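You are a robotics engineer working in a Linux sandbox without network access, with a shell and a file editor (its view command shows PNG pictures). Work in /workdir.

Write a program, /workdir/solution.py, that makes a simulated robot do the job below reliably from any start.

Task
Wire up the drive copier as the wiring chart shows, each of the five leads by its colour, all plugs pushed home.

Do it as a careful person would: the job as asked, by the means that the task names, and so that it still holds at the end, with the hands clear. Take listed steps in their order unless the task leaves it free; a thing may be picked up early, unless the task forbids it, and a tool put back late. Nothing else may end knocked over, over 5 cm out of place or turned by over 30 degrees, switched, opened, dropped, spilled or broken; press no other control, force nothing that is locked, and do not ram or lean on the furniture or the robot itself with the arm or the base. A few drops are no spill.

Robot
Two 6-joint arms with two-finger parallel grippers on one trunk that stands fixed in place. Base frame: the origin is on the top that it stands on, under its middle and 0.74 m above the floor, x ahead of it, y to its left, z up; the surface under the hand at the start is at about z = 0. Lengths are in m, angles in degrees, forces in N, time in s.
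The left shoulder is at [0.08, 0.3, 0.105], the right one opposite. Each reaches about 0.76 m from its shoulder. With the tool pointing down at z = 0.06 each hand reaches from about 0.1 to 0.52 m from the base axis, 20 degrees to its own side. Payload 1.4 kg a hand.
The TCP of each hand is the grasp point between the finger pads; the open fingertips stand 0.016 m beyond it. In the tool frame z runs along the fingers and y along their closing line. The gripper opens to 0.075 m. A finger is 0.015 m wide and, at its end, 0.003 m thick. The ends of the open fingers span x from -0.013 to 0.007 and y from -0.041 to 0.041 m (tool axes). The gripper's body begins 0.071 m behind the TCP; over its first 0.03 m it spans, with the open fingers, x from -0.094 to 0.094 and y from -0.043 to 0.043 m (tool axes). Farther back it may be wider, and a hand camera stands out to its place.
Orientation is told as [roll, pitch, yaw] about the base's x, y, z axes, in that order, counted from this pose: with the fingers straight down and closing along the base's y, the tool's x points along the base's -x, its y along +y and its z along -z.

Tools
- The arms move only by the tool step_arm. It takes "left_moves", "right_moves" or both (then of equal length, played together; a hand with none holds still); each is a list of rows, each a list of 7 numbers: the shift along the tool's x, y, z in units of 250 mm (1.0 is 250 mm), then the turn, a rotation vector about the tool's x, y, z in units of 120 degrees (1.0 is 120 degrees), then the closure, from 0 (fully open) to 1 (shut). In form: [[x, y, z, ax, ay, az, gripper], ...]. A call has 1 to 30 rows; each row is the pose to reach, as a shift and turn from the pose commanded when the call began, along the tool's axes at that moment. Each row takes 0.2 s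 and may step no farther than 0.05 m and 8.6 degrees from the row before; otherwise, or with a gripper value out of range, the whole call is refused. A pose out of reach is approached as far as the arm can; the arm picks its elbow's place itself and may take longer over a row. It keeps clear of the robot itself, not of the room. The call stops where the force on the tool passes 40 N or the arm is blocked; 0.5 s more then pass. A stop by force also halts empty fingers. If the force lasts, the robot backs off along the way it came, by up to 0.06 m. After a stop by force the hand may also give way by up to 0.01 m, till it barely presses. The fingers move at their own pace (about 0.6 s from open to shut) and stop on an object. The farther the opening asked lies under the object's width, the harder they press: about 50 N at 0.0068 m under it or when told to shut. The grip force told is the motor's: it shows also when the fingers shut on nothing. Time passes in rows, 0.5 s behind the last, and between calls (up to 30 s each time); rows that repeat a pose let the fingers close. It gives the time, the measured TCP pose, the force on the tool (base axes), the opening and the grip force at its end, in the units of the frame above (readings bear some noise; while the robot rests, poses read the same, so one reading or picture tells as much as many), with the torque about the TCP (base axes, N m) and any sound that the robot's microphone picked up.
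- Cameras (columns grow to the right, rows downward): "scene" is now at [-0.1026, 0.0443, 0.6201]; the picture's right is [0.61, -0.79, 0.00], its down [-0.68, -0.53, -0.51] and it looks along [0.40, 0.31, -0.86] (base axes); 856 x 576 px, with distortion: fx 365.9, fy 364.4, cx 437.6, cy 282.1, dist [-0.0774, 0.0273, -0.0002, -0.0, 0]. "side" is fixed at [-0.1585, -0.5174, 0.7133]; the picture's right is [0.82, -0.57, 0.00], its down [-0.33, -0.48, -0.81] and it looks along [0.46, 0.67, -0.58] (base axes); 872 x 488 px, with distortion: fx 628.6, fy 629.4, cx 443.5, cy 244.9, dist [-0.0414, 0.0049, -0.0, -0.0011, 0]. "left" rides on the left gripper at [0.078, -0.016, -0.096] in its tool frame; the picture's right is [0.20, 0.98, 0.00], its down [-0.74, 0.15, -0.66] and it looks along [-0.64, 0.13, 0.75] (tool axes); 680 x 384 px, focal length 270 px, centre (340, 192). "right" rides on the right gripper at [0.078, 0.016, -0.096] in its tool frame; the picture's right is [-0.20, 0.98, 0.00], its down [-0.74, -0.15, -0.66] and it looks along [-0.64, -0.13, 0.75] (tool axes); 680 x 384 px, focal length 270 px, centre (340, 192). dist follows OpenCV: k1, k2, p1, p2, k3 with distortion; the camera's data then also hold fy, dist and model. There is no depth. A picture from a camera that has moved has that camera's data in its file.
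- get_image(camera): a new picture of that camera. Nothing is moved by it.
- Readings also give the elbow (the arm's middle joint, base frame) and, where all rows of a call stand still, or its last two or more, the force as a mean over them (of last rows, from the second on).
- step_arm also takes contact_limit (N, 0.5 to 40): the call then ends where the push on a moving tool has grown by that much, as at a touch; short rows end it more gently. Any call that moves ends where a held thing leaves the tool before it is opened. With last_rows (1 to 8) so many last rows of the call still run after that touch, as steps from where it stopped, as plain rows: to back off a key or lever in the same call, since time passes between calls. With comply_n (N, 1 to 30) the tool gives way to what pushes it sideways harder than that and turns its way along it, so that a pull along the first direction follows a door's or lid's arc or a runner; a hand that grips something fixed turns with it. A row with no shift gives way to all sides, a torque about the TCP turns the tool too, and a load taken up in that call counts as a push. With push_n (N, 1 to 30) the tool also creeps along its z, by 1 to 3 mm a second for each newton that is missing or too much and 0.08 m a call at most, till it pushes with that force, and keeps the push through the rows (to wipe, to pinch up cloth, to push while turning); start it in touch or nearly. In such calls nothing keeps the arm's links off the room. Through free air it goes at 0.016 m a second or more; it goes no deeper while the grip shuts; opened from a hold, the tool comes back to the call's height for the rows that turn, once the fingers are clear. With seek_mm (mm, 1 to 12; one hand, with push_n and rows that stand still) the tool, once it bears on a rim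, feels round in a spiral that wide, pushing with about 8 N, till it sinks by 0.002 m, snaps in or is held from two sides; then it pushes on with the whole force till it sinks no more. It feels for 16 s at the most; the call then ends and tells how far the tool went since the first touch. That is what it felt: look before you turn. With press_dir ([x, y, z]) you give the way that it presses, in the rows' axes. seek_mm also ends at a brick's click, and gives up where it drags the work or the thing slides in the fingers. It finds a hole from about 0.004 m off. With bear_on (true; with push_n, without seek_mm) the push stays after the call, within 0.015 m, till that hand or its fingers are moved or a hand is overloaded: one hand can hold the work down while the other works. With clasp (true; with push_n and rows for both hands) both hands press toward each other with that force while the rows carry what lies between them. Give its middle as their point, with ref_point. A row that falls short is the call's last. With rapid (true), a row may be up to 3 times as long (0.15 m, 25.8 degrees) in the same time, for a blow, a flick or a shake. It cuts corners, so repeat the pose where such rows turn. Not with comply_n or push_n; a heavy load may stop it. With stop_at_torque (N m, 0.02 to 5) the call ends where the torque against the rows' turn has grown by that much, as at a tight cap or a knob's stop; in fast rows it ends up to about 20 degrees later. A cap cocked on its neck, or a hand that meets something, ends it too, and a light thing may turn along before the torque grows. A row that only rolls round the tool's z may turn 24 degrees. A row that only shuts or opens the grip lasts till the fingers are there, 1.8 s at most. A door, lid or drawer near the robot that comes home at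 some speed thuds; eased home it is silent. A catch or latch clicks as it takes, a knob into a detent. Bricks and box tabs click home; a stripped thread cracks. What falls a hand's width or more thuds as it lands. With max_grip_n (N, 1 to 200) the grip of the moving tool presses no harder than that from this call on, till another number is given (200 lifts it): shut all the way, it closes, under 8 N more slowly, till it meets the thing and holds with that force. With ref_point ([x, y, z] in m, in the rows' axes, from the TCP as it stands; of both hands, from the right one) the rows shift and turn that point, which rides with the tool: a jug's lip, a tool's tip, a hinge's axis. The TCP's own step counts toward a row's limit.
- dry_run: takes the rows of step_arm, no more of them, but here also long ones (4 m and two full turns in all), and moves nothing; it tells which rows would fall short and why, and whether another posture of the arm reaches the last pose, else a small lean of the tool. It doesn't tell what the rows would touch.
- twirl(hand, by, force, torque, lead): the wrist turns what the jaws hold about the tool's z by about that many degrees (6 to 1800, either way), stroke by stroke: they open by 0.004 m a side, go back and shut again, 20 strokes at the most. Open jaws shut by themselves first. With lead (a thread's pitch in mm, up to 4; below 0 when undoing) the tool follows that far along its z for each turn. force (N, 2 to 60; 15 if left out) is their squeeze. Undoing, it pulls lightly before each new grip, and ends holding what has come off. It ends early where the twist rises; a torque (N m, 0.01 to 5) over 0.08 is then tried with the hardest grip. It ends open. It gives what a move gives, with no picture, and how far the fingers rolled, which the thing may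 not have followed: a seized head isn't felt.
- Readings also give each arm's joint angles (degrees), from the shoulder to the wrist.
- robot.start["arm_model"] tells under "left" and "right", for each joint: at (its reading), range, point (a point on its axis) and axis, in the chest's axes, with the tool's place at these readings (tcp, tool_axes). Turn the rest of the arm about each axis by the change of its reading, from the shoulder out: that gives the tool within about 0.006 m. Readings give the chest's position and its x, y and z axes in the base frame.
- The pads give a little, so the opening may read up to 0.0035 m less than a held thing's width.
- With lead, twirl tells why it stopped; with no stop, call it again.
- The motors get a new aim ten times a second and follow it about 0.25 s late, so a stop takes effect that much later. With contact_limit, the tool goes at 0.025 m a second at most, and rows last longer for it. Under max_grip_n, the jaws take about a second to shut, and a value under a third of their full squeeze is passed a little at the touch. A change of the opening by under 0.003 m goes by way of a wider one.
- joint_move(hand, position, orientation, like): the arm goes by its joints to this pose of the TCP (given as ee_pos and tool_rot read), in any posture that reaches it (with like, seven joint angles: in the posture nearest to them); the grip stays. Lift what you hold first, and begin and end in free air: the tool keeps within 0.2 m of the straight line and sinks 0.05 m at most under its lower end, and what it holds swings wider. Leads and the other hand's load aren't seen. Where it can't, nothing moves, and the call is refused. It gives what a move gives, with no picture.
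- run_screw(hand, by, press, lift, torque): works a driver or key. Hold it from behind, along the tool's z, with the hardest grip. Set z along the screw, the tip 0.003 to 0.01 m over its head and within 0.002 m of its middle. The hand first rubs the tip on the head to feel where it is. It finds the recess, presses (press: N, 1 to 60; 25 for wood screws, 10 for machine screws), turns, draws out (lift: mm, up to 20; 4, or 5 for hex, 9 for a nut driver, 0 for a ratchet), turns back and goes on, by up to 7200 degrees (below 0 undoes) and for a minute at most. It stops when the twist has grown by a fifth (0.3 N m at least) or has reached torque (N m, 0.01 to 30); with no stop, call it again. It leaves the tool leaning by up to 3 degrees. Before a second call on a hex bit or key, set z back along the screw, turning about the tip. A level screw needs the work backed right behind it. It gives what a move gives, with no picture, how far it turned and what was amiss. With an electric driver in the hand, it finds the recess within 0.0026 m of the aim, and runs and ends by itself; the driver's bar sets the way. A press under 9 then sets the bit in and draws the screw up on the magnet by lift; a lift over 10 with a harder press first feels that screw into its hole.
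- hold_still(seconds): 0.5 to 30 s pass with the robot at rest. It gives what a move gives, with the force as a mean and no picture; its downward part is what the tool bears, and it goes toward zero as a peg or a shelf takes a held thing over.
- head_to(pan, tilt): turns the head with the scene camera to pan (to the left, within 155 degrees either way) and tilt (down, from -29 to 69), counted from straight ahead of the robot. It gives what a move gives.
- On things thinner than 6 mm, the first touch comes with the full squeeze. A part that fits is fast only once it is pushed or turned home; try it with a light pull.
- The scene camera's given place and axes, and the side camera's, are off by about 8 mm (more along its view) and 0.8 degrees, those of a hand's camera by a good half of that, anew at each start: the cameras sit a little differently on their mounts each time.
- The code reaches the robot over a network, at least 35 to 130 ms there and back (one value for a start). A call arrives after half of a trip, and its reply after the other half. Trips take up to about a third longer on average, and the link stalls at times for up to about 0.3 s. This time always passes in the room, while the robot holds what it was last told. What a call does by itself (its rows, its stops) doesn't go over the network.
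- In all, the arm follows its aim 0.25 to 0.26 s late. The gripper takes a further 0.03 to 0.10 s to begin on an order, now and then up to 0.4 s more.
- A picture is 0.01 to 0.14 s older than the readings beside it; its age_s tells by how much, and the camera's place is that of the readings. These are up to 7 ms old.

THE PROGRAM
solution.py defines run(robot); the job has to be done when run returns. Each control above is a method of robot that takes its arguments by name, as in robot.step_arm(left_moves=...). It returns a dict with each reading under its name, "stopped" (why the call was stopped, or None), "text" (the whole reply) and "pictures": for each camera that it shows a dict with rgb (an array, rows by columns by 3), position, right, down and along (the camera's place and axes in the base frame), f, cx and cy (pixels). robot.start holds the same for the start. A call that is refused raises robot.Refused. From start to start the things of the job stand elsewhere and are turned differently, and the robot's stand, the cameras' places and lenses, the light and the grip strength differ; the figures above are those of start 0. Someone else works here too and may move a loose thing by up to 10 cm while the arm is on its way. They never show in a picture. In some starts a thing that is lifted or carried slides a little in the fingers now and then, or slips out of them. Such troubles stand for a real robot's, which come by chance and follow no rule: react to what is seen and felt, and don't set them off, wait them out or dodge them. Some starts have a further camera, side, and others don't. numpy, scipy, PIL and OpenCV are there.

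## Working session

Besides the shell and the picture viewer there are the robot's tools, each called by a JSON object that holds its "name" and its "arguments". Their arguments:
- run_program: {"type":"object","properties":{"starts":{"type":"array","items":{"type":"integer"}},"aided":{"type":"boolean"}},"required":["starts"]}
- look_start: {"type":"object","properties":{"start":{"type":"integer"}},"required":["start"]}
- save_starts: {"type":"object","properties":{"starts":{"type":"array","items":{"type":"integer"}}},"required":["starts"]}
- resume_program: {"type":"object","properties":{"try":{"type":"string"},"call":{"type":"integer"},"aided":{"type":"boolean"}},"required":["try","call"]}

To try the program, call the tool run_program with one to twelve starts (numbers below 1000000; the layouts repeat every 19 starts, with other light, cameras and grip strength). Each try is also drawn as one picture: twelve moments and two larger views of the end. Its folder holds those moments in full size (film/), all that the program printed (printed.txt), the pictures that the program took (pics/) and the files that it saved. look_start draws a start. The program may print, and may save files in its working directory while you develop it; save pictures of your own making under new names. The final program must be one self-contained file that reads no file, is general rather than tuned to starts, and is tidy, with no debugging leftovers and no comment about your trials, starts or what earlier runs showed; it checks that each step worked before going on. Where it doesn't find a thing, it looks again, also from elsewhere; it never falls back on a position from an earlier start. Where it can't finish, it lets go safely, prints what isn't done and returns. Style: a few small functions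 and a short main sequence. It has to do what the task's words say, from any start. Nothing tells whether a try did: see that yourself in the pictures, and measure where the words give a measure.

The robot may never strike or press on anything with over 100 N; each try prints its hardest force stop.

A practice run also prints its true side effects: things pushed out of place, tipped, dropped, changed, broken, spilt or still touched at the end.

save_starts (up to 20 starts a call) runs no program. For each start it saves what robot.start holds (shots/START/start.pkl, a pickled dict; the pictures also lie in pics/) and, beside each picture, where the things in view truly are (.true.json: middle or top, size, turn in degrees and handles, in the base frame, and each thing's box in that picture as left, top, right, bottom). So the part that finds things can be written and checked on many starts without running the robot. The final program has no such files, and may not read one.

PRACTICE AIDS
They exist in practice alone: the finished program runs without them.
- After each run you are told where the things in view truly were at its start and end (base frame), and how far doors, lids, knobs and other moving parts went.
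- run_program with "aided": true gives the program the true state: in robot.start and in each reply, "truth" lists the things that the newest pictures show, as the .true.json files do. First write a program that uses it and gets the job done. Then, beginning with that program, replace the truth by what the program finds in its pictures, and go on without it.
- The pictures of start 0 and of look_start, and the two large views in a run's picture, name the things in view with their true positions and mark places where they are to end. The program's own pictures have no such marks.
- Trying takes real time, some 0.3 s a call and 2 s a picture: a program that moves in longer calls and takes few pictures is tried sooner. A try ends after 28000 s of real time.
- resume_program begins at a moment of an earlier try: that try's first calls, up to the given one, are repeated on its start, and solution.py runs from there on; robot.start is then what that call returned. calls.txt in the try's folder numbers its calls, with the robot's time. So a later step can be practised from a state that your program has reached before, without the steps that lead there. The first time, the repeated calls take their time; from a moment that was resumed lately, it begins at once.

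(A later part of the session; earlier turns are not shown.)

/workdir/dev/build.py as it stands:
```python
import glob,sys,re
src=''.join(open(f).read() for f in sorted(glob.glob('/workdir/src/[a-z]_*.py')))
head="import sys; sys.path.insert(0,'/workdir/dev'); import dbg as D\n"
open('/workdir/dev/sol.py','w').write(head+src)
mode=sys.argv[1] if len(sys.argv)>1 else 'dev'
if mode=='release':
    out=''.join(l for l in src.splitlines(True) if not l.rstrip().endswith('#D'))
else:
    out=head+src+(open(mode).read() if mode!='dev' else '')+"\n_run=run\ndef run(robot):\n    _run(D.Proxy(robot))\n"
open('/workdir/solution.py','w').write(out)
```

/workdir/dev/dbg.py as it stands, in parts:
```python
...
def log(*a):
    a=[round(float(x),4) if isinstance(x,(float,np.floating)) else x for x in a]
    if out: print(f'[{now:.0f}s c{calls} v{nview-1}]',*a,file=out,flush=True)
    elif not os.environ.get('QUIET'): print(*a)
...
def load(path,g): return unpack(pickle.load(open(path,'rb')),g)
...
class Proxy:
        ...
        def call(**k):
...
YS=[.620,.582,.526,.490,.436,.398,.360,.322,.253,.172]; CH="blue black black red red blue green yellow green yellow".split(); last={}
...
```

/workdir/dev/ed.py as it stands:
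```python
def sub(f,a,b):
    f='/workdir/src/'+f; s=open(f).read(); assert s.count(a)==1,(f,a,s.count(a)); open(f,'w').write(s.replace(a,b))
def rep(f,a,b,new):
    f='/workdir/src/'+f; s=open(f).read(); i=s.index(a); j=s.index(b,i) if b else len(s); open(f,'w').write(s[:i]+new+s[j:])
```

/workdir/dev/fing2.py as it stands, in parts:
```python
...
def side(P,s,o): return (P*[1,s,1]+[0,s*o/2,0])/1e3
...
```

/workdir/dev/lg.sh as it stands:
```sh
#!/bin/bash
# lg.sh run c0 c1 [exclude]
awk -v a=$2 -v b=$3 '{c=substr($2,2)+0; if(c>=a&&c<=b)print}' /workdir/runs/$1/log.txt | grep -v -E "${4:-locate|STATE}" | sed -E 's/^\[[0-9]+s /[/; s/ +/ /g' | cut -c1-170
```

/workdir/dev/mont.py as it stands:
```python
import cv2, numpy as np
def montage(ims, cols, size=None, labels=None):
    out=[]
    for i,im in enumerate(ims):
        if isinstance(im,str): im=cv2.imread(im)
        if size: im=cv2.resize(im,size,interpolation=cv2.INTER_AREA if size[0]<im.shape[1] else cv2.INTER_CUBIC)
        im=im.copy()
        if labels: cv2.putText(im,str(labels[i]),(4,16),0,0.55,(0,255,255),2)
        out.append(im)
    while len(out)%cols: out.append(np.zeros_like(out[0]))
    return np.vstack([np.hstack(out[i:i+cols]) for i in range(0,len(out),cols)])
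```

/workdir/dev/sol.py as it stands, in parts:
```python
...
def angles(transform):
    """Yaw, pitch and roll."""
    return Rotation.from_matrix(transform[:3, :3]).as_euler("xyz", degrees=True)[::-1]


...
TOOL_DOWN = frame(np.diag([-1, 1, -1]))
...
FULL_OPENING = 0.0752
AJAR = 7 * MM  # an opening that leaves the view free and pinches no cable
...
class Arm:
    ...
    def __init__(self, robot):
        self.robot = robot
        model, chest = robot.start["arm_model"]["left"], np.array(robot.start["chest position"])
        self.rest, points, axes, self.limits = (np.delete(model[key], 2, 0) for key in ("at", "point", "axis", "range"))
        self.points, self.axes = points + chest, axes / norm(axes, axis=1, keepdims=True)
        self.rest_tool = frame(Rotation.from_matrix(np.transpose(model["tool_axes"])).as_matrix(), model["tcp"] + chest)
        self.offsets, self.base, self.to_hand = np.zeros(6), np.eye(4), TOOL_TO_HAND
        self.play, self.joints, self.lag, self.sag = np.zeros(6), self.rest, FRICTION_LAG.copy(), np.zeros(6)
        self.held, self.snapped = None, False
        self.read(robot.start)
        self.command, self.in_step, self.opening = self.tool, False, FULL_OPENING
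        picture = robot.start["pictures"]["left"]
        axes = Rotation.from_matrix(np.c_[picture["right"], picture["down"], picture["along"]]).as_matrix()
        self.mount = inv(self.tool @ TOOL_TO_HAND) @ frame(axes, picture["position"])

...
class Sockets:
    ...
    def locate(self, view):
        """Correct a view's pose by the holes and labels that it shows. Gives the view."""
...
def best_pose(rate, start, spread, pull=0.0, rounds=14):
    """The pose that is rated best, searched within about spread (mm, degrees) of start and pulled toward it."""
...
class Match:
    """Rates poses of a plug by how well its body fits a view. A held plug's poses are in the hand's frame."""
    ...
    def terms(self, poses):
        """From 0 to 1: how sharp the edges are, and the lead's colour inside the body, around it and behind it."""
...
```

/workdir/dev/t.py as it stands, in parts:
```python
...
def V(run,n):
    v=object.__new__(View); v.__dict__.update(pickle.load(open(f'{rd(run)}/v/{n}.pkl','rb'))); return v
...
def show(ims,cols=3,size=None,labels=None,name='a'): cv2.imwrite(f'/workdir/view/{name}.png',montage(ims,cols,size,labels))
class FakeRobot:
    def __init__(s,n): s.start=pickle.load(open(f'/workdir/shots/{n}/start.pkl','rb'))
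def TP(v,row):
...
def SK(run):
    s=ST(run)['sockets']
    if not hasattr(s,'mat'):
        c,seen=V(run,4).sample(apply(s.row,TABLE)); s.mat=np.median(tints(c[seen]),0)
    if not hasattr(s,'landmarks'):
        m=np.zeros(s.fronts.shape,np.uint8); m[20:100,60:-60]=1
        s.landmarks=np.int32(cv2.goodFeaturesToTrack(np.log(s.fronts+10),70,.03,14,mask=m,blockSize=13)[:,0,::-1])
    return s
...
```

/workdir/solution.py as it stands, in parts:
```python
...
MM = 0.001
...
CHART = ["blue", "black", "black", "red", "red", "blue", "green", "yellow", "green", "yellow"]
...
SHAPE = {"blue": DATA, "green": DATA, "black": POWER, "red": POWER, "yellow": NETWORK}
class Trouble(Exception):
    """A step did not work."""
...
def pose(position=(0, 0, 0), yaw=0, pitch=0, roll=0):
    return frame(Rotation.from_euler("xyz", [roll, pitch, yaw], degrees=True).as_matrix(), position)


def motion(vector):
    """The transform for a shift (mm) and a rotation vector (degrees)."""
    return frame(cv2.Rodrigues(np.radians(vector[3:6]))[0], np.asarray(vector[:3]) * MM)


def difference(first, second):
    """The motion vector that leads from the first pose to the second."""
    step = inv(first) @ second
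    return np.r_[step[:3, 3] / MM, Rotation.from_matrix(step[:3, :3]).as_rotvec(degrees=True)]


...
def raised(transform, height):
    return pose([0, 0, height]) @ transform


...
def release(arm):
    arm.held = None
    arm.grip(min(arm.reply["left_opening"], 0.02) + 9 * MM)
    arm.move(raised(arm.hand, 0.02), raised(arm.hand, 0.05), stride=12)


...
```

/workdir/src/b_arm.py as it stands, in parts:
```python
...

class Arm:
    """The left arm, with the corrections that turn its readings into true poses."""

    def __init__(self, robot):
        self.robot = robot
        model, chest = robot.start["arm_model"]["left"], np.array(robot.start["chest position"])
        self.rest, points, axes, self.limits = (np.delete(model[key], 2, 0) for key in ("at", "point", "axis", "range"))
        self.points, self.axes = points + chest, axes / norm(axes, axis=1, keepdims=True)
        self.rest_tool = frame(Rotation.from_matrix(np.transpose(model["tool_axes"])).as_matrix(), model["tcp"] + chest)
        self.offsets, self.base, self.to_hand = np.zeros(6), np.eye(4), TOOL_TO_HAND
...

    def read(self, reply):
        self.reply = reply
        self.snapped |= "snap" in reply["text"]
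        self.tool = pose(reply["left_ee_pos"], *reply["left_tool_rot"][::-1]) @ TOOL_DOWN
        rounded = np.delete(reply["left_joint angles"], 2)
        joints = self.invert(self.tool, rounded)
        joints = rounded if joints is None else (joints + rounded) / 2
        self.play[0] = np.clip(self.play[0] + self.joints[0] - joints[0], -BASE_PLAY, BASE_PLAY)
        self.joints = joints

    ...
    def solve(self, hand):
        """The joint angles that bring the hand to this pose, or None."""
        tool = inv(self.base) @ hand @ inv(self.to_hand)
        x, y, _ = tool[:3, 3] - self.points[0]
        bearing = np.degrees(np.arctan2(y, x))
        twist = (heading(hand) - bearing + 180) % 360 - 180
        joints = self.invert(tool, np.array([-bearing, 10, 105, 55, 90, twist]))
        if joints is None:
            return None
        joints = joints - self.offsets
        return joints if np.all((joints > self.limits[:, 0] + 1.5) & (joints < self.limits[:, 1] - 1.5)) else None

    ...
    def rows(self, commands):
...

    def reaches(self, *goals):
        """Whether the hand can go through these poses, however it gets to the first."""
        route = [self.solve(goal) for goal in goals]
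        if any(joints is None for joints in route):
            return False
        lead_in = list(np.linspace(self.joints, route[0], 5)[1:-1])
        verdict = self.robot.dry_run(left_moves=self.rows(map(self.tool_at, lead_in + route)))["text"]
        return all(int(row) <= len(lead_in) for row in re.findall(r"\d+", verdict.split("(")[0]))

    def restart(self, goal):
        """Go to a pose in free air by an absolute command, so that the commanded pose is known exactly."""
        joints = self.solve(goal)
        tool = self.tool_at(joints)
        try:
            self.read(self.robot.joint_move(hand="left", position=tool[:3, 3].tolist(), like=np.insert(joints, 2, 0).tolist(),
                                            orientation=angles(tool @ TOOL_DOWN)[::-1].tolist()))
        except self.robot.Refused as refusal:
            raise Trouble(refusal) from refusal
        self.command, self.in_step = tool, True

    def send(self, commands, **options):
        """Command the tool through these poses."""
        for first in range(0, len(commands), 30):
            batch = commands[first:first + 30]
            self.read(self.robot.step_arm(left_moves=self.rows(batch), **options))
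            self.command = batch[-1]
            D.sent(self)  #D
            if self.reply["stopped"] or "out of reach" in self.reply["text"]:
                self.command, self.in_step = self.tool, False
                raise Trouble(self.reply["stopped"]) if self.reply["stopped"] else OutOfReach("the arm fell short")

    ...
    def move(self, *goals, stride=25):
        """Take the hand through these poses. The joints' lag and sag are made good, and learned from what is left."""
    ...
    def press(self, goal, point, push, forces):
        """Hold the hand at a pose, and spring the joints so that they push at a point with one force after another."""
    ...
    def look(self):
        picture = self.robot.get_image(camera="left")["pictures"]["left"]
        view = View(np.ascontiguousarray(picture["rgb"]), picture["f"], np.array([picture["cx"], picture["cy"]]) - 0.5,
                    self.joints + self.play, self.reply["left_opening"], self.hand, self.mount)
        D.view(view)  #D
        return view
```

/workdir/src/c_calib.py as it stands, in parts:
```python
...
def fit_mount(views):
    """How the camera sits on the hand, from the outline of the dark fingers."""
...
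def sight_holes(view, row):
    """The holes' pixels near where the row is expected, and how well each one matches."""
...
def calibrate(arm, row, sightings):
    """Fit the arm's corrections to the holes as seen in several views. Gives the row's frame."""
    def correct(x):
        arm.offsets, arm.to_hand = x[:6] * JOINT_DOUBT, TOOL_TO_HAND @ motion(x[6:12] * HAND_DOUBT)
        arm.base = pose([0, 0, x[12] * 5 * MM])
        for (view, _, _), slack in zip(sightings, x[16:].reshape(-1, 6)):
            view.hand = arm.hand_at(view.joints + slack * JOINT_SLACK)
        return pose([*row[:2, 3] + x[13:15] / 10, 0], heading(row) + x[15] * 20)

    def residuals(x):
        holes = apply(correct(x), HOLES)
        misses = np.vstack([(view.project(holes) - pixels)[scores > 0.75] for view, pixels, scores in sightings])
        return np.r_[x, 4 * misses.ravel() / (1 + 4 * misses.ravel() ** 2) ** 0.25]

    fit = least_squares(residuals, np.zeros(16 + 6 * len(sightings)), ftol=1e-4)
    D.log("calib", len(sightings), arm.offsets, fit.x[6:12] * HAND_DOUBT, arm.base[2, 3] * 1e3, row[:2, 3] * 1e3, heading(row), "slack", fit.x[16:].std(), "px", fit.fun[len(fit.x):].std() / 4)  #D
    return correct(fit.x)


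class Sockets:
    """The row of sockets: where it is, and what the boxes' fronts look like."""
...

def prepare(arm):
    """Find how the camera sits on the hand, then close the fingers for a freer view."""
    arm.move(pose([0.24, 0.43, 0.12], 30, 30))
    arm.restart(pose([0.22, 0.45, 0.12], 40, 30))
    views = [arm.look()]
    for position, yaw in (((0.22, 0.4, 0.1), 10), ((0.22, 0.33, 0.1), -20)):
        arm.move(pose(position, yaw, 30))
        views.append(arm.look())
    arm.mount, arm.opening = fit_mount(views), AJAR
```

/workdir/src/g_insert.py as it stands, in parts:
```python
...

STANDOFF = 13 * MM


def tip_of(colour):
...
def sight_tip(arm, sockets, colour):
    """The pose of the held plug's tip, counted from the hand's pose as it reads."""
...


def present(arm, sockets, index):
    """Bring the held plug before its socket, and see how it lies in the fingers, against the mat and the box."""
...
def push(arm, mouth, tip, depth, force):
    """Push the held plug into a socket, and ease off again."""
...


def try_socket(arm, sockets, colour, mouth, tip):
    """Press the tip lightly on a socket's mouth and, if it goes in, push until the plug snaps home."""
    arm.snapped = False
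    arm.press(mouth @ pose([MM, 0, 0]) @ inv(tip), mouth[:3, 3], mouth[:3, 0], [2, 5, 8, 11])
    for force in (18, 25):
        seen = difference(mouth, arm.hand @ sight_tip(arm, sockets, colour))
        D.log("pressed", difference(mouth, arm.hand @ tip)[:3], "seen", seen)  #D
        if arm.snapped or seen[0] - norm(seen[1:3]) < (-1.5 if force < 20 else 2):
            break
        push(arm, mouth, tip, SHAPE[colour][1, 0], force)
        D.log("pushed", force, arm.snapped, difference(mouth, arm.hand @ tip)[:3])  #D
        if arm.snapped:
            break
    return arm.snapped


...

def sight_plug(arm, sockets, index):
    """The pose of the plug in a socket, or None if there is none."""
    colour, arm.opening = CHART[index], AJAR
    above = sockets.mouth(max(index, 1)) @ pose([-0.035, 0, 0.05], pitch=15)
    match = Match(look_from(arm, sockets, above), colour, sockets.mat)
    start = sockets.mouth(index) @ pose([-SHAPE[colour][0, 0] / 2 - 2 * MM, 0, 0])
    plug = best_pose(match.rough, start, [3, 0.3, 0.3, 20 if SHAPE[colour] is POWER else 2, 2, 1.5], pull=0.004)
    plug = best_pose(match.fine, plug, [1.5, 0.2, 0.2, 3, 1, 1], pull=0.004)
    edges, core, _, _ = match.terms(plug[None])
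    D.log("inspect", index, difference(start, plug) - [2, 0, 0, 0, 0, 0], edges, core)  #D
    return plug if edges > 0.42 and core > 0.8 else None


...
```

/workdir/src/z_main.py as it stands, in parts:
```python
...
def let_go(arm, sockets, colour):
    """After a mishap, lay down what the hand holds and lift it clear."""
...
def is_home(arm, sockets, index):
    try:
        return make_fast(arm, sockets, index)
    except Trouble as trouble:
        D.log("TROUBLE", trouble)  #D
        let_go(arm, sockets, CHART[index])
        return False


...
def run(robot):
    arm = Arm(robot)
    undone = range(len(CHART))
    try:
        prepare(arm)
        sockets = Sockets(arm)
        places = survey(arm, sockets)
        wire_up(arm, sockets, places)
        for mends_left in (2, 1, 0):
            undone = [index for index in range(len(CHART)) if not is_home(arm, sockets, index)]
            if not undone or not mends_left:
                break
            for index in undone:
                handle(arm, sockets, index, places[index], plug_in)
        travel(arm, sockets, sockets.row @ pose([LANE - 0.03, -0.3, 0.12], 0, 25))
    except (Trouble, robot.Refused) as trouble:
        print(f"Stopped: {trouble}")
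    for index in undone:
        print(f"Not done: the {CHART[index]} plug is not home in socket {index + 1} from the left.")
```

```bash
cd /workdir; dev/lg.sh 029_start65 120 180 'locate|STATE' | head; dev/lg.sh 029_start65 244 262 'locate|STATE' | head -5;  dev/lg.sh 029_start61 200 260 'locate|STATE|spot|grasp' | sed -n '/= 0 blue/,/= 8/p' | cut -c1-120 | head -40
```

```text
[c121 v35] ========= 2 black [0.29 0.49 0.51 0.39 0.47 0.33] [-0.01 -0.01 -0.13 0.04 -0.05 0. ]
[c124 v36] spot black [(1.71, 89.0, 217.0, 6.0, -90), (1.85, 209.0, 271.0, 6.0, 81)]
[c125 v36] grasp 0 0 -10 0
[c129 v37] spot black [(2.37, 209.0, 274.0, 6.0, -95)]
[c170 v37] grasp 0 50 20 -12
[c174 v38] spot black [(1.47, 84.0, 219.0, 6.0, -91), (2.3, 207.0, 270.0, 6.0, -96), (1.66, 393.0, 233.0, 6.0, -91)]
[c175 v38] grasp 0 0 0 0
[c178 v38] at [-0.98 -0.89 -0.55 -0.28 0.07 -0.08] (385,581,25|-90,92,h14) (208,269,6|174,90,h12)
[c179 v38] gripped 1.2
[c244 v50] gripped 0.4
[c251 v51] set down [204.97 274.31 6. ] -84.5632 16.6177
[c257 v51] grasp 0 0 0 0
[c261 v52] spot blue [(2.37, 207.0, 287.0, 5.0, -112)]
[c262 v52] grasp 0 0 20 0
```

```bash
cd /workdir; dev/lg.sh 029_start61 150 260 'locate|STATE|spot|grasp' | sed -n '/= 0 blue/,/= 8/p' | cut -c1-110 | head -40
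```

```text
[c196 v49] ========= 0 blue [0.2 0.54 0.59 0.51 0.41 0.32] [-0.03 -0.07 -0.08 0.04 0.01 -0.02]
[c206 v51] at [-0.64 0.51 0.65 0.27 -0.02 -0.01] (136,623,5|-7,90,h10) (385,397,26|-90,91,h10)
[c207 v51] gripped 1.0
[c215 v53] hold [-2.98 0.22 2.56 -0. -0.97 -0. ] (343,616,27|-87,91,h12) (385,397,26|-90,90,h10)
[c216 v54] held [-0.13 0.08 0.06 0. 0.1 0. ] (343,616,27|-88,91,h12) (385,397,26|-90,90,h10)
[c217 v54] approach [-0.6 -0.53 0.82] [ 0. 0.27 -0.41]
[c219 v55] held [-0.73 0.17 0.28 0. 0.12 -0. ] (376,618,29|-88,91,h13) (385,397,26|-90,90,h10)
[c219 v55] pressed [ 5.3 -1.48 4.35] seen [ 3.6 -0.39 2.76 0.33 -1.44 -0.88]
[c220 v55] pushed 18 False [2.98 0.37 2.29]
[c221 v56] held [-1.25 0.09 0.41 0. 0.27 -0. ] (376,618,28|-87,90,h11) (385,397,26|-90,90,h10)
[c221 v56] pressed [2.98 0.37 2.29] seen [ 1.62 0.23 2.09 -0.58 0.17 0.39]
[c223 v57] held [-0.56 0.06 -0.08 0. -0.54 -0. ] (359,618,24|-88,90,h11) (385,397,26|-90,90,h10)
[c224 v57] approach [0.82 0.86 0.05] [ 0. -0.17 -0.44]
[c226 v58] held [-0.92 0.16 0.31 -0. 0.33 -0. ] (376,620,28|-88,91,h12) (385,397,26|-90,90,h10)
[c226 v58] pressed [ 5.63 -0.82 2.68] seen [ 3.68 1.66 1.68 -0. -0.61 -0.48]
[c227 v58] pushed 18 False [3.08 1.15 1.23]
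[c228 v59] held [-1.26 0.1 0.4 0. 0.29 -0. ] (376,620,28|-87,90,h12) (385,397,26|-90,90,h10)
[c228 v59] pressed [3.08 1.15 1.23] seen [ 1.76 2.06 1.73 -0.24 0.47 0.55]
[c230 v60] held [-0.66 0.02 0.24 0. 0.36 -0. ] (360,616,21|-88,90,h11) (385,397,26|-90,90,h10)
[c231 v60] approach [-0.55 0.85 0.76] [ 0. -0.59 -0.82]
[c233 v61] held [-0.67 0.19 0.25 -0. 0.9 -0. ] (376,620,30|-88,92,h13) (385,397,26|-90,90,h10)
[c233 v61] pressed [ 5.09 -0.73 3.82] seen [ 3.76 1.8 2.09 0.16 -1.08 -0.69]
[c234 v61] pushed 18 False [2.17 1.52 1.21]
[c235 v62] held [-1.32 -0.03 0.44 0. 0.39 -0. ] (376,620,29|-87,90,h11) (385,397,26|-90,90,h10)
[c235 v62] pressed [2.17 1.52 1.21] seen [ 1.16 2.33 1.63 -0.03 0.31 0.64]
[c237 v63] held [-1.35 0.2 -0.23 0. -1.72 -0. ] (360,616,24|-88,90,h12) (385,397,26|-90,90,h10)
[c238 v63] approach [ 0.05 1.03 -0.67] [ 0. -1.11 -0.48]
[c240 v64] held [-1.3 0.08 0.43 -0. 0.29 0. ] (379,619,26|-88,90,h11) (385,397,26|-90,90,h10)
[c240 v64] pressed [ 7.37 -1.86 2.57] seen [ 6. -0.17 1.23 0. -0.24 -0.83]
[c241 v64] !! ['heard: snap']
[c241 v64] pushed 18 True [9.46 0.27 1.14]
[c243 v64] ========= 8 green [0.21 0.61 0.55 0.53 0.41 0.33] [ 0.02 -0.07 -0.18 -0.01 0.01 -0.04]
```

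```bash
cd /workdir/dev; cat > e24.py <<'E'
import re,glob,sys,numpy as np
np.set_printoptions(precision=1,suppress=True,linewidth=200)
R=[]
for run in sorted(sum((glob.glob(f'/workdir/runs/{p}') for p in sys.argv[1:]),[])):
    cur=None
    for l in open(run+'/log.txt'):
        m=re.match(r'\[\d+s c(\d+) v(-?\d+)\] (\S+) ?(.*)',l)
        if not m: continue
        c,n,k,r=m.groups(); vec=lambda i: np.array(re.findall(r'\[([^\]]*)\]',r)[i].split(),float)
        if k.startswith('==='): idx=int(r.split()[0]); t=-1
        if k=='hold': hold=vec(0)
        if k=='approach': miss=vec(0); fresh=True
        if k=='pressed' and fresh:
            fresh=False; t+=1; cur=dict(run=run[14:],c=c,i=idx,t=t,miss=miss,read=vec(0),seen=vec(1),ok=False,hold=hold); R.append(cur)
        if k=='!!' and 'snap' in r and cur: cur['ok']=True
for i in range(10):
    A=[r for r in R if r['i']==i]; F=[r for r in A if r['t']==0]
    print(i,'first',sum(r['ok'] for r in F),'/',len(F),'ok seen',np.mean([r['seen'][:3] for r in A if r['ok']],0),'miss',np.mean([r['miss'] for r in A if r['ok']],0))
    for r in A:
        if not r['ok']: print('     ',r['run'],r['t'],'miss',r['miss'][1:],'seen',r['seen'][:3],'p',r['hold'][4].round())
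E
python3 e24.py '02[6-9]*'
```

```text
0 first 27 / 30 ok seen [ 4.1 -0.7  0.6] miss [-0.5 -0.5  0.3]
      026_start31 0 miss [-1.2 -0.1] seen [ 1.3 -2.9  1.8] p 0.0
      028_start57 0 miss [-0.4 -0.7] seen [ 1.3  0.3 -2.2] p 1.0
      029_start61 0 miss [-0.5  0.8] seen [ 3.6 -0.4  2.8] p -1.0
      029_start61 1 miss [0.9 0.1] seen [3.7 1.7 1.7] p -1.0
      029_start61 2 miss [0.8 0.8] seen [3.8 1.8 2.1] p -1.0
1 first 28 / 30 ok seen [ 4.6 -0.1  0.6] miss [ 0.1 -0.6  0.1]
      027_start40 0 miss [-0.4  1.2] seen [2.8 1.1 2.9] p -0.0
      027_start40 1 miss [0.8 0.2] seen [2.9 2.8 3. ] p -0.0
      028_start65 0 miss [-0.3  1. ] seen [ 3.6 -0.7  3.3] p -2.0
2 first 26 / 28 ok seen [4.7 0.1 0.1] miss [-0.4 -0.4 -0.2]
      027_start51 0 miss [-0.1  0.3] seen [1.9 1.6 3.5] p 1.0
      028_start57 0 miss [-0.3  1.2] seen [ 1.5 -1.1  2.8] p 2.0
3 first 30 / 30 ok seen [ 3.8 -0.1 -0.1] miss [-0.7  0.2 -0.1]
4 first 29 / 30 ok seen [2.9 0.1 0.4] miss [-0.8 -0.2 -0.2]
      028_start77 0 miss [-0.1  1.1] seen [0.5 0.2 2.3] p 0.0
5 first 23 / 30 ok seen [ 2.5 -0.   0.5] miss [-0.9 -0.1 -0.1]
      026_start25 0 miss [-0.7 -1.2] seen [-0.9 -0.2 -2.9] p 1.0
      026_start46 0 miss [-0.4 -1.2] seen [-1.2 -2.  -1.1] p 7.0
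      027_start42 0 miss [-0.6 -0.9] seen [ 0.1 -2.  -0.3] p 0.0
      027_start45 0 miss [-0.5 -1.1] seen [-0.9 -0.9 -3.1] p 0.0
      027_start47 0 miss [ 0.7 -0.5] seen [-1.   0.3 -2.5] p 8.0
      028_start47 0 miss [1.2 0.5] seen [-1.   1.5  0.3] p 0.0
      029_start65 0 miss [-0.5 -0.7] seen [-3.3 -1.8  0.6] p 1.0
6 first 29 / 30 ok seen [ 2.  -0.3  0.2] miss [-0.7 -0.3 -0.5]
      027_start40 0 miss [-0.3  0.3] seen [-2.4 -2.5  1.1] p 1.0
7 first 30 / 30 ok seen [ 4.8 -0.1  0.8] miss [-0.6 -0.  -0.5]
8 first 27 / 30 ok seen [3.3 0.1 0.2] miss [-0.3 -0.4 -0. ]
      026_start29 0 miss [-0.  -1.4] seen [-1.9  1.8  0.1] p 1.0
      027_start45 0 miss [ 0.7 -1.1] seen [-1.8  2.1 -1.4] p -1.0
      027_start53 0 miss [ 0.5 -0.7] seen [-0.4  2.2  1.4] p 0.0
9 first 28 / 30 ok seen [7.2 0.6 0.3] miss [-0.  -0.3 -0.3]
      027_start41 0 miss [0.4 0.1] seen [ 3.  -0.8  0.6] p -1.0
      027_start47 0 miss [ 0.7 -0.5] seen [0.1 2.5 0.8] p 2.0
```

```bash
cd /workdir/dev; python3 - <<'E'
from ed import *
rep('g_insert.py','def try_socket','def sight_plug','''def approach(arm, target, tip, aim):
    """Bring the tip up to a socket from straight behind, and correct the aim for any miss. Gives the pose to retire to."""
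    for _ in range(5):
        back, front = (target @ pose(aim - [gap, 0, 0]) @ inv(tip) for gap in (STANDOFF, 0))
        arm.move(back, front, stride=6)
        miss = difference(target, arm.hand @ tip)[:3]
        aim[:] = np.clip(aim - 0.5 * miss * ACROSS, -4 * MM, 4 * MM)
        D.log("approach", miss, aim * 1e3)  #D
        if not 1.5 < norm(miss[1:]) < 10:
            break
    if norm(miss[1:]) > 4:
        raise Trouble("something holds the hand back")
    return back


def try_socket(arm, sockets, colour, target, tip):
    """Press the tip lightly on a socket and, if it goes in, push until the plug snaps home. Gives the tip's pose as seen."""
    arm.snapped = False
    arm.press(target @ pose([MM, 0, 0]) @ inv(tip), target[:3, 3], target[:3, 0], [2, 5, 8, 11])
    for force, least_depth in ((18, -1.5), (25, 2)):
        seen = arm.hand @ sight_tip(arm, sockets, colour)
        depth, *aside = difference(target, seen)[:3]
        D.log("pressed", difference(target, arm.hand @ tip)[:3], "seen", difference(target, seen))  #D
        if arm.snapped or depth - norm(aside) < least_depth:
            break
        push(arm, target, tip, SHAPE[colour][1, 0], force)
        D.log("pushed", force, arm.snapped, difference(target, arm.hand @ tip)[:3])  #D
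        if arm.snapped:
            break
    return seen


def plug_in(arm, sockets, index):
    """Push the held plug home in its socket and let it go. Where it catches on the rim, try a little to the other side."""
    colour, mouth = CHART[index], present(arm, sockets, index)
    aim, shift = np.zeros(3), np.zeros(3)
    for height in (0, 0, 0, -1.3, 1.3, -2.5, 2.5):
        tip = sight_tip(arm, sockets, colour)
        tip[:3, :3] = motion(0.7 * difference(np.eye(4), tip))[:3, :3]
        target = raised(mouth @ pose(shift), height * MM)
        back = approach(arm, target, tip, aim)
        seen = try_socket(arm, sockets, colour, target, tip)
        if arm.snapped:
            release(arm)
            return
        shift = np.clip(shift - 0.35 * difference(mouth, seen)[:3] * ACROSS, -1.8 * MM, 1.8 * MM)
        arm.move(back, stride=12)
    raise Trouble("the plug does not go into its socket")


''')
sub('g_insert.py','STANDOFF = 13 * MM\n','STANDOFF = 13 * MM\nACROSS = np.array([0, MM, MM])\n')
sub('b_arm.py','''        lead_in = list(np.linspace(self.joints, route[0], 5)[1:-1])
''','''        lead_in = [outstretched(*turns) for turns in np.linspace(self.joints, route[0], 4)[:, [0, -1]]]
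''')
sub('b_arm.py','np.array([-bearing, 10, 105, 55, 90, twist])','outstretched(-bearing, twist)')
sub('b_arm.py','''class Arm:
''','''def outstretched(swing, twist):
    """Joint angles that hold the hand well away from the arm's base."""
    return np.array([swing, 10, 105, 55, 90, twist])


class Arm:
''')
E
python3 build.py release; python3 -c "
import ast;ast.parse(open('/workdir/solution.py').read())"; grep -n "D\.\|#D" ../solution.py; cat > lint.py <<'E'
import ast,sys,builtins
src=open('/workdir/solution.py').read(); t=ast.parse(src)
loads={n.id for n in ast.walk(t) if isinstance(n,ast.Name) and isinstance(n.ctx,ast.Load)}|{n.attr for n in ast.walk(t) if isinstance(n,ast.Attribute) and isinstance(n.ctx,ast.Load)}
for n in ast.walk(t):
    if isinstance(n,ast.FunctionDef):
        if n.name not in loads and n.name not in('run','__init__'): print('unused fn',n.name)
        L={x.id for x in ast.walk(n) if isinstance(x,ast.Name) and isinstance(x.ctx,ast.Load)}
        S={x.id for x in ast.walk(n) if isinstance(x,ast.Name) and isinstance(x.ctx,ast.Store)}|{a.arg for a in n.args.args}|{x.name for x in ast.walk(n) if isinstance(x,ast.ExceptHandler) and x.name}
        if S-L-{'_'}: print(n.name,'unused',S-L-{'_'})
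for n in t.body:
    if isinstance(n,ast.Assign) and n.targets[0].id not in loads: print('unused const',n.targets[0].id)
    if isinstance(n,(ast.Import,ast.ImportFrom)):
        for a in n.names:
            if (a.asname or a.name) not in loads: print('unused import',a.name)
print(len(src.splitlines()),'lines; long:',[i+1 for i,l in enumerate(src.splitlines()) if len(l)>130])
E
python3 lint.py
```

```text
is_home unused {'trouble'}
1126 lines; long: []
```

```bash
cd /workdir/dev; cat > e25.py <<'E'
import re,glob,sys,pickle,numpy as np
np.set_printoptions(precision=2,suppress=True,linewidth=200)
E=[];C=[];M=[]
for run in sorted(glob.glob('/workdir/runs/02[3-9]*')):
    txt=open(run+'/log.txt').read()
    for i,d,e,c in re.findall(r'inspect (\d) \[([^\]]*)\] \[([^\]]*)\] \[([^\]]*)\]',txt): E.append([int(i),float(d.split()[0]),float(e),float(c)])
    C+=[[float(a),float(b)] for a,b in re.findall(r'calib 10 .* slack (\S+) px (\S+)',txt)]
    M+=[np.array(a.split(),float) for a in re.findall(r'mount \[([^\]]*)\]',txt)]
    prev=None
    for k in range(len(glob.glob(run+'/v/*'))):
        v=pickle.load(open(f'{run}/v/{k}.pkl','rb')); P={}
        for t in v['truth']:
            if 'plug' in t['name']: P.setdefault(t['name'][:3],[]).append(t['centre'])
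        for c in P:
            if prev and len(P[c])==2 and len(prev.get(c,[]))==2:
                d=np.subtract(P[c],prev[c])
                if np.linalg.norm(d,axis=1).min()>.015 and np.max(np.array(P[c]+prev[c])[:,2])<.015: print(run[14:],k,c,(d[:,:2]*1e3).round().tolist())
        prev=P
E=np.array(E); ok=(E[:,2]>.42)&(E[:,3]>.8)
print(len(E),np.percentile(E[ok,1:],[0,1,10,50,90,99,100],axis=0).T); print(E[~ok&((E[:,2]>.33)&(E[:,3]>.4))])
print(np.percentile(C,[0,50,90,100],axis=0).T); print(np.percentile(M,[0,50,100],axis=0))
E
python3 e25.py
```

```text
023_start33 36 gre [[-12.0, 74.0], [40.0, 121.0]]
023_start36 41 blu [[33.0, 46.0], [11.0, 53.0]]
024_start26 57 gre [[7.0, 19.0], [3.0, 21.0]]
024_start4 179 gre [[-109.0, -278.0], [-56.0, -114.0]]
024_start9 30 gre [[-62.0, 47.0], [3.0, 35.0]]
025_start20 46 blu [[-29.0, 112.0], [7.0, 40.0]]
625 [[-2.46 -1.85 -1.35 -0.93 -0.54 -0.19  0.05]
 [ 0.43  0.48  0.54  0.64  0.78  0.8   0.81]
 [ 0.96  0.97  0.99  1.    1.    1.    1.  ]]
[[ 5.   -8.07  0.34  0.84]
 [ 5.   -2.44  0.38  0.92]
 [ 5.   -4.07  0.41  0.95]
 [ 0.   -1.07  0.35  0.83]
 [ 0.   -0.99  0.34  0.83]
 [ 0.   -1.07  0.35  0.81]
 [ 5.   -4.15  0.34  0.88]
 [ 5.   -2.12  0.34  0.91]
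 [ 5.   -1.61  0.34  0.89]
 [ 5.   -3.72  0.35  0.95]]
[[0.4  0.52 0.62 0.84]
 [0.05 0.08 0.12 0.17]]
[[ -3.91  -6.83 -13.29  -0.69  -0.35  -0.65]
 [  0.32  -2.41   0.53  -0.17   0.     0.02]
 [  6.16   2.92  14.28   0.21   0.35   0.86]]
```

```bash
cd /workdir/dev; cat > e26.py <<'E'
import re,glob,sys,pickle,numpy as np
from dbg import YS,CH
np.set_printoptions(precision=2,suppress=True,linewidth=200)
E=[];N=[]
for run in sorted(glob.glob('/workdir/runs/0[23][0-9]*')+glob.glob('/workdir/runs/019*')):
    txt=open(run+'/log.txt').read()
    for k,i,d,e,c in re.findall(r'v(\d+)\] inspect (\d) \[([^\]]*)\] \[([^\]]*)\] \[([^\]]*)\]',txt):
        i=int(i); v=pickle.load(open(f'{run}/v/{k}.pkl','rb')); ps=[t['centre'] for t in v['truth'] if t['name'].startswith(CH[i]) and 'plug' in t['name']]
        m=[p for p in ps if abs(p[1]-YS[i])<.006 and p[0]>.37 and p[2]>.018]
        if m or len(ps)==2: E.append([i,float(d.split()[0]),float(e),float(c),m[0][0]*1e3-(388 if CH[i]=='yellow' else 385) if m else 99]); N.append(run[14:].replace('start','')+':'+k)
E=np.array(E); N=np.array(N)
for i in range(10):
    a=E[(E[:,0]==i)&(abs(E[:,4])<1.5)]; b=E[(E[:,0]==i)&(E[:,4]==99)]
    print(i,len(a),'in: x',np.percentile(a[:,1],[0,50,100]),'e',np.percentile(a[:,2],[0,5,50]),'c',a[:,3].min(),'| out',len(b),b[np.argsort(-b[:,2]-b[:,3])[:2],1:4].tolist())
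print([(n,e.tolist()) for n,e in zip(N,E) if 1.5<abs(e[4])<90 or (e[4]<90 and e[2]<.46) or (e[4]==99 and e[2]>.37 and e[3]>.8)])
E
python3 e26.py | tr -d "'" | sed 's/np.str_//g'
```

```text
0 56 in: x [-1.4  -0.75 -0.23] e [0.48 0.5  0.57] c 1.0 | out 30 [[-1.07, 0.35, 0.83], [-0.99, 0.34, 0.83]]
1 57 in: x [-1.61 -0.71 -0.07] e [0.43 0.49 0.57] c 0.96 | out 23 [[10.62, 0.21, 0.46], [10.96, 0.24, 0.38]]
2 51 in: x [-1.66 -0.95  6.37] e [0.51 0.55 0.63] c 0.96 | out 36 [[5.77, 0.49, 0.88], [-3.36, 0.33, 0.85]]
3 61 in: x [-1.65 -1.05 -0.62] e [0.56 0.58 0.65] c 1.0 | out 7 [[-2.07, 0.33, 0.0], [-1.83, 0.33, 0.0]]
4 60 in: x [-2.03 -0.89 -0.41] e [0.6  0.61 0.68] c 1.0 | out 10 [[-9.64, 0.38, 0.0], [-2.23, 0.33, 0.0]]
5 57 in: x [-2.46 -0.76 -0.08] e [0.55 0.59 0.66] c 1.0 | out 35 [[-2.44, 0.38, 0.92], [-3.72, 0.35, 0.95]]
6 57 in: x [-1.79 -1.1  -0.42] e [0.54 0.55 0.63] c 1.0 | out 27 [[1.8, 0.41, 0.66], [1.55, 0.41, 0.66]]
7 59 in: x [-1.48 -0.85  5.42] e [0.56 0.71 0.77] c 0.92 | out 19 [[-1.92, 0.44, 0.0], [-2.84, 0.44, 0.0]]
8 59 in: x [-2.01 -1.05 -0.22] e [0.45 0.48 0.54] c 1.0 | out 14 [[-1.39, 0.42, 0.0], [-2.27, 0.42, 0.0]]
9 60 in: x [-2.   -0.94  0.31] e [0.   0.71 0.78] c 0.0 | out 6 [[-1.37, 0.44, 0.0], [-0.63, 0.41, 0.0]]
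[((019_30:90), [2.0, 5.77, 0.49, 0.88, 99.0]), ((019_30:125), [7.0, -3.89, 0.75, 1.0, -4.0]), ((019_32:110), [4.0, -3.79, 0.66, 1.0, -4.0]), ((019_33:92), [8.0, -6.12, 0.4, 0.33, -6.0]), ((019_33:351), [9.0, -2.0, 0.0, 0.0, 0.0]), ((019_36:95), [8.0, -1.2, 0.45, 1.0, 0.0]), ((024_15:66), [5.0, -2.44, 0.38, 0.92, 99.0]), ((024_4:58), [5.0, -4.07, 0.41, 0.95, -11.0]), ((025_20:281), [1.0, -0.51, 0.43, 0.99, 0.0]), ((026_46:94), [8.0, -0.96, 0.45, 1.0, 0.0])]
```

```bash
cd /workdir/dev; cat > e27.py <<'E'
exec(open('e26.py').read().split('for i in range(10):')[0])
from t import *
os.environ['QUIET']='1'
for idx in (0,2,5,8):
  for lab,sel in (('in',abs(E[:,4])<1.5),('out',E[:,4]==99)):
    ks=np.flatnonzero((E[:,0]==idx)&sel); ks=ks[np.argsort((E[ks,2]+E[ks,3])*(1 if lab=='in' else -1))[:7]]; o=[]
    for k in ks:
        run,n=N[k].split(':'); run=run.replace('_','_start'); S=SK(run); m=Match(S.locate(V(run,int(n))),CHART[idx],S.mat)
        P=S.mouth(idx)@pose([-SHAPE[CHART[idx]][0,0]/2-MM,0,0]); P=best_pose(m.fine,P,[1.5,.2,.2,3,1,1],pull=.004,rounds=5); o.append(np.ravel(m.terms(P[None])))
    o=np.array(o); print(idx,lab,'edge',o[:,0],'around',o[:,2].mean().round(2),'tail',o[:,3])
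E
python3 e27.py
```

```text
0 in edge [0.46 0.47 0.48 0.49 0.49 0.5  0.51] around 0.12 tail [0.75 0.72 0.38 0.69 0.83 0.62 0.62]
0 out edge [0.3  0.3  0.3  0.3  0.27 0.45 0.42] around 0.25 tail [0. 0. 0. 0. 0. 0. 0.]
2 in edge [0.5  0.53 0.57 0.59 0.59 0.55 0.6 ] around 0.68 tail [0.   0.57 0.5  0.59 0.63 0.55 0.6 ]
2 out edge [0.23 0.26 0.25 0.26 0.26 0.25 0.26] around 0.5 tail [0.14 0.   0.   0.   0.   0.   0.  ]
5 in edge [0.56 0.59 0.59 0.58 0.6  0.61 0.62] around 0.88 tail [0.99 0.99 1.   1.   0.99 1.   1.  ]
5 out edge [0.39 0.35 0.34 0.31 0.32 0.32 0.34] around 0.72 tail [0.   0.   0.09 0.   0.   0.   0.  ]
8 in edge [0.45 0.46 0.46 0.48 0.48 0.48 0.5 ] around 0.13 tail [1. 1. 1. 1. 1. 1. 1.]
8 out edge [0.41 0.41 0.4  0.39 0.37 0.39 0.4 ] around 0.0 tail [0. 0. 0. 0. 0. 0. 0.]
```

```bash
cd /workdir/dev; python3 - <<'E'
from ed import *
sub('g_insert.py','''    edges, core, _, _ = match.terms(plug[None])
    D.log("inspect", index, difference(start, plug) - [2, 0, 0, 0, 0, 0], edges, core)  #D
    return plug if edges > 0.42 and core > 0.8 else None
''','''    edges, core, _, cable = match.terms(plug[None])
    D.log("inspect", index, difference(start, plug) - [2, 0, 0, 0, 0, 0], edges, core, cable)  #D
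    return plug if edges > 0.35 and core > 0.8 and edges + core + cable > 1.6 else None
''')
sub('c_calib.py','''    return correct(fit.x)
''','''    if np.sum(abs(fit.fun[len(fit.x):]) < 2) < 6 * len(sightings):
        raise Trouble("the views of the sockets do not agree")
    return correct(fit.x)
''')
rep('c_calib.py','def prepare',None,'''def sight_fingers(arm):
    """Find how the camera sits on the hand, then nearly close the fingers."""
    arm.opening = FULL_OPENING
    arm.move(pose([0.24, 0.43, 0.12], 30, 30))
    arm.restart(pose([0.22, 0.45, 0.12], 40, 30))
    views = [arm.look()]
    for position, yaw in (((0.22, 0.4, 0.1), 10), ((0.22, 0.33, 0.1), -20)):
        arm.move(pose(position, yaw, 30))
        views.append(arm.look())
    arm.mount, arm.opening = fit_mount(views), AJAR


def get_bearings(arm):
    """Calibrate the camera and the arm, and find the sockets."""
    for _ in range(3):
        with suppress(Trouble):
            sight_fingers(arm)
            return Sockets(arm)
        D.log("TROUBLE", "no bearings")  #D
    raise Trouble("the sockets cannot be found")


''')
sub('b_arm.py','''    def read(self, reply):''','''    def call(self, control, **arguments):
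        try:
            return getattr(self.robot, control)(**arguments)
        except self.robot.Refused as refusal:
            raise Trouble(refusal) from refusal

    def read(self, reply):''')
sub('b_arm.py','self.robot.dry_run(left_moves','self.call("dry_run", left_moves')
sub('b_arm.py','''        try:
            self.read(self.robot.joint_move(hand="left", position=tool[:3, 3].tolist(), like=np.insert(joints, 2, 0).tolist(),
                                            orientation=angles(tool @ TOOL_DOWN)[::-1].tolist()))
        except self.robot.Refused as refusal:
            raise Trouble(refusal) from refusal
''','''        self.read(self.call("joint_move", hand="left", position=tool[:3, 3].tolist(), like=np.insert(joints, 2, 0).tolist(),
                            orientation=angles(tool @ TOOL_DOWN)[::-1].tolist()))
''')
sub('b_arm.py','def send(self, commands, **options)','def send(self, commands)')
sub('b_arm.py','self.robot.step_arm(left_moves=self.rows(batch), **options)','self.call("step_arm", left_moves=self.rows(batch))')
sub('b_arm.py','self.robot.get_image(camera="left")','self.call("get_image", camera="left")')
sub('z_main.py','''        prepare(arm)
        sockets = Sockets(arm)
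''','''        sockets = get_bearings(arm)
''')
sub('z_main.py','except (Trouble, robot.Refused) as trouble','except Trouble as trouble')
sub('z_main.py','''    except Trouble as trouble:
        D.log("TROUBLE", trouble)  #D
        let_go(arm, sockets, CHART[index])''','''    except Trouble:
        D.log("TROUBLE", sys.exc_info()[1])  #D
        let_go(arm, sockets, CHART[index])''')
E
python3 build.py; cat > e28.py <<'E'
exec(open('e26.py').read().split('for i in range(10):')[0])
from t import *
os.environ['QUIET']='1'
class A: pass
bad=[]; lo=9; hi=0
for idx in range(10):
  for lab,sel in (('in',abs(E[:,4])<8),('out',E[:,4]==99)):
    ks=np.flatnonzero((E[:,0]==idx)&sel); ks=ks[np.argsort((E[ks,2]+E[ks,3])*(1 if lab=='in' else -1))[:10]]; o=[]
    for k in ks:
        run,n=N[k].split(':'); run=run.replace('_','_start'); S=SK(run); v=S.locate(V(run,int(n))); sol.look_from=lambda *a:v
        got=[]; D.log=lambda *a: got.append(a); r=sight_plug(A(),S,idx); e=np.ravel(got[-1][3:]); o.append(e.sum())
        if (r is None)!=(lab=='out'): bad.append((str(N[k]),idx,lab,E[k,4],e))
    print(idx,lab,np.sort(o)[:3] if lab=='in' else np.sort(o)[-3:],end=' ' if lab=='in' else '\n')
print(bad)
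cnt=[]
for run in sorted(glob.glob('/workdir/runs/02[6-9]*')):
    S=SK(run); cnt.append([np.sum(sight_holes(V(run,k),S.row)[1]>.75) for k in range(4,14)])
c=np.cumsum(cnt,1)/np.arange(1,11); print(c.min(0),np.median(c,0))
E
python3 e28.py
```

```text
0 in [2.42 2.48 2.49] 0 out [1.16 1.17 1.18]
1 in [2.31 2.38 2.41] 1 out [0.68 0.68 0.75]
2 in [2.21 2.22 2.33] 2 out [1.18 1.18 2.37]
3 in [2.56 2.56 2.57] 3 out [0.3  0.33 0.33]
4 in [2.6  2.6  2.61] 4 out [0.3  0.33 0.38]
5 in [2.54 2.56 2.58] 5 out [1.29 1.3  1.44]
6 in [2.5  2.53 2.54] 6 out [1.91 1.92 1.94]
7 in [1.47 2.7  2.7 ] 7 out [0.44 0.44 0.44]
8 in [0.89 2.45 2.45] 8 out [0.41 0.42 0.42]
9 in [0.  2.7 2.7] 9 out [0.41 0.41 0.44]
[('019_30:90', 2, 'out', np.float64(99.0), array([0.49, 0.88, 1.  ])), ('019_33:349', 7, 'in', np.float64(0.0), array([0.56, 0.92, 0.  ])), ('019_33:92', 8, 'in', np.float64(-6.0), array([0.4 , 0.33, 0.15])), ('019_33:351', 9, 'in', np.float64(0.0), array([0., 0., 0.]))]
[0.   3.5  5.33 5.5  5.6  6.   6.29 6.12 5.89 5.7 ] [6.   7.   8.   7.5  7.4  7.58 7.64 7.31 6.94 6.65]
```

{"name": "save_starts", "arguments": {"starts": [1003,25817,400123,777777,999998,123456]}}

```text
shots/1003: start.pkl, pics/000_scene.true.json, pics/000_right.true.json, pics/000_left.true.json, pics/000_side.true.json
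shots/25817: start.pkl, pics/000_scene.true.json, pics/000_right.true.json, pics/000_left.true.json, pics/000_side.true.json
shots/400123: start.pkl, pics/000_scene.true.json, pics/000_right.true.json, pics/000_left.true.json, pics/000_side.true.json
shots/777777: start.pkl, pics/000_scene.true.json, pics/000_right.true.json, pics/000_left.true.json, pics/000_side.true.json
shots/999998: start.pkl, pics/000_scene.true.json, pics/000_right.true.json, pics/000_left.true.json, pics/000_side.true.json
shots/123456: start.pkl, pics/000_scene.true.json, pics/000_right.true.json, pics/000_left.true.json, pics/000_side.true.json
```

```bash
cd /workdir/dev; python3 - <<'E'
from ed import *
sub('g_insert.py','''    return plug if edges > 0.35 and core > 0.8 and edges + core + cable > 1.6 else None
''','''    return plug if core > 0.8 and edges + core + cable > 1.7 and difference(start, plug)[0] < 5 else None
''')
from t import *
ims=[]
for n in (1003,25817,400123,777777,999998,123456):
    s=pickle.load(open(f'/workdir/shots/{n}/start.pkl','rb')); ims.append(cv2.resize(s['pictures']['scene']['rgb'][60:300,230:600,::-1],None,fx=1.3,fy=1.3,interpolation=cv2.INTER_CUBIC))
show(ims,3)
E
```

```text
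(no output)
```

View /workdir/view/a.png

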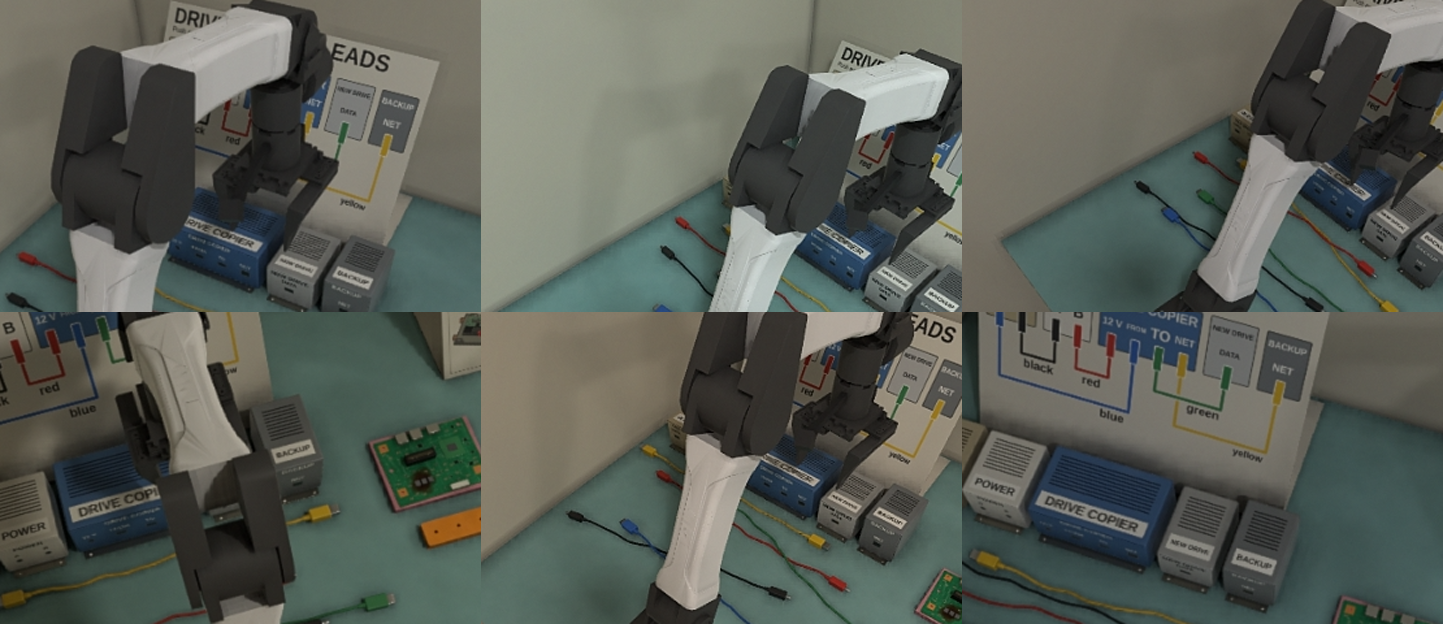

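```bash
cd /workdir/dev; python3 build.py release; python3 lint.py; cp ../solution.py ../release1.py; rm -rf ../src_bak3; cp -r ../src ../src_bak3
```

```text
1140 lines; long: []
```

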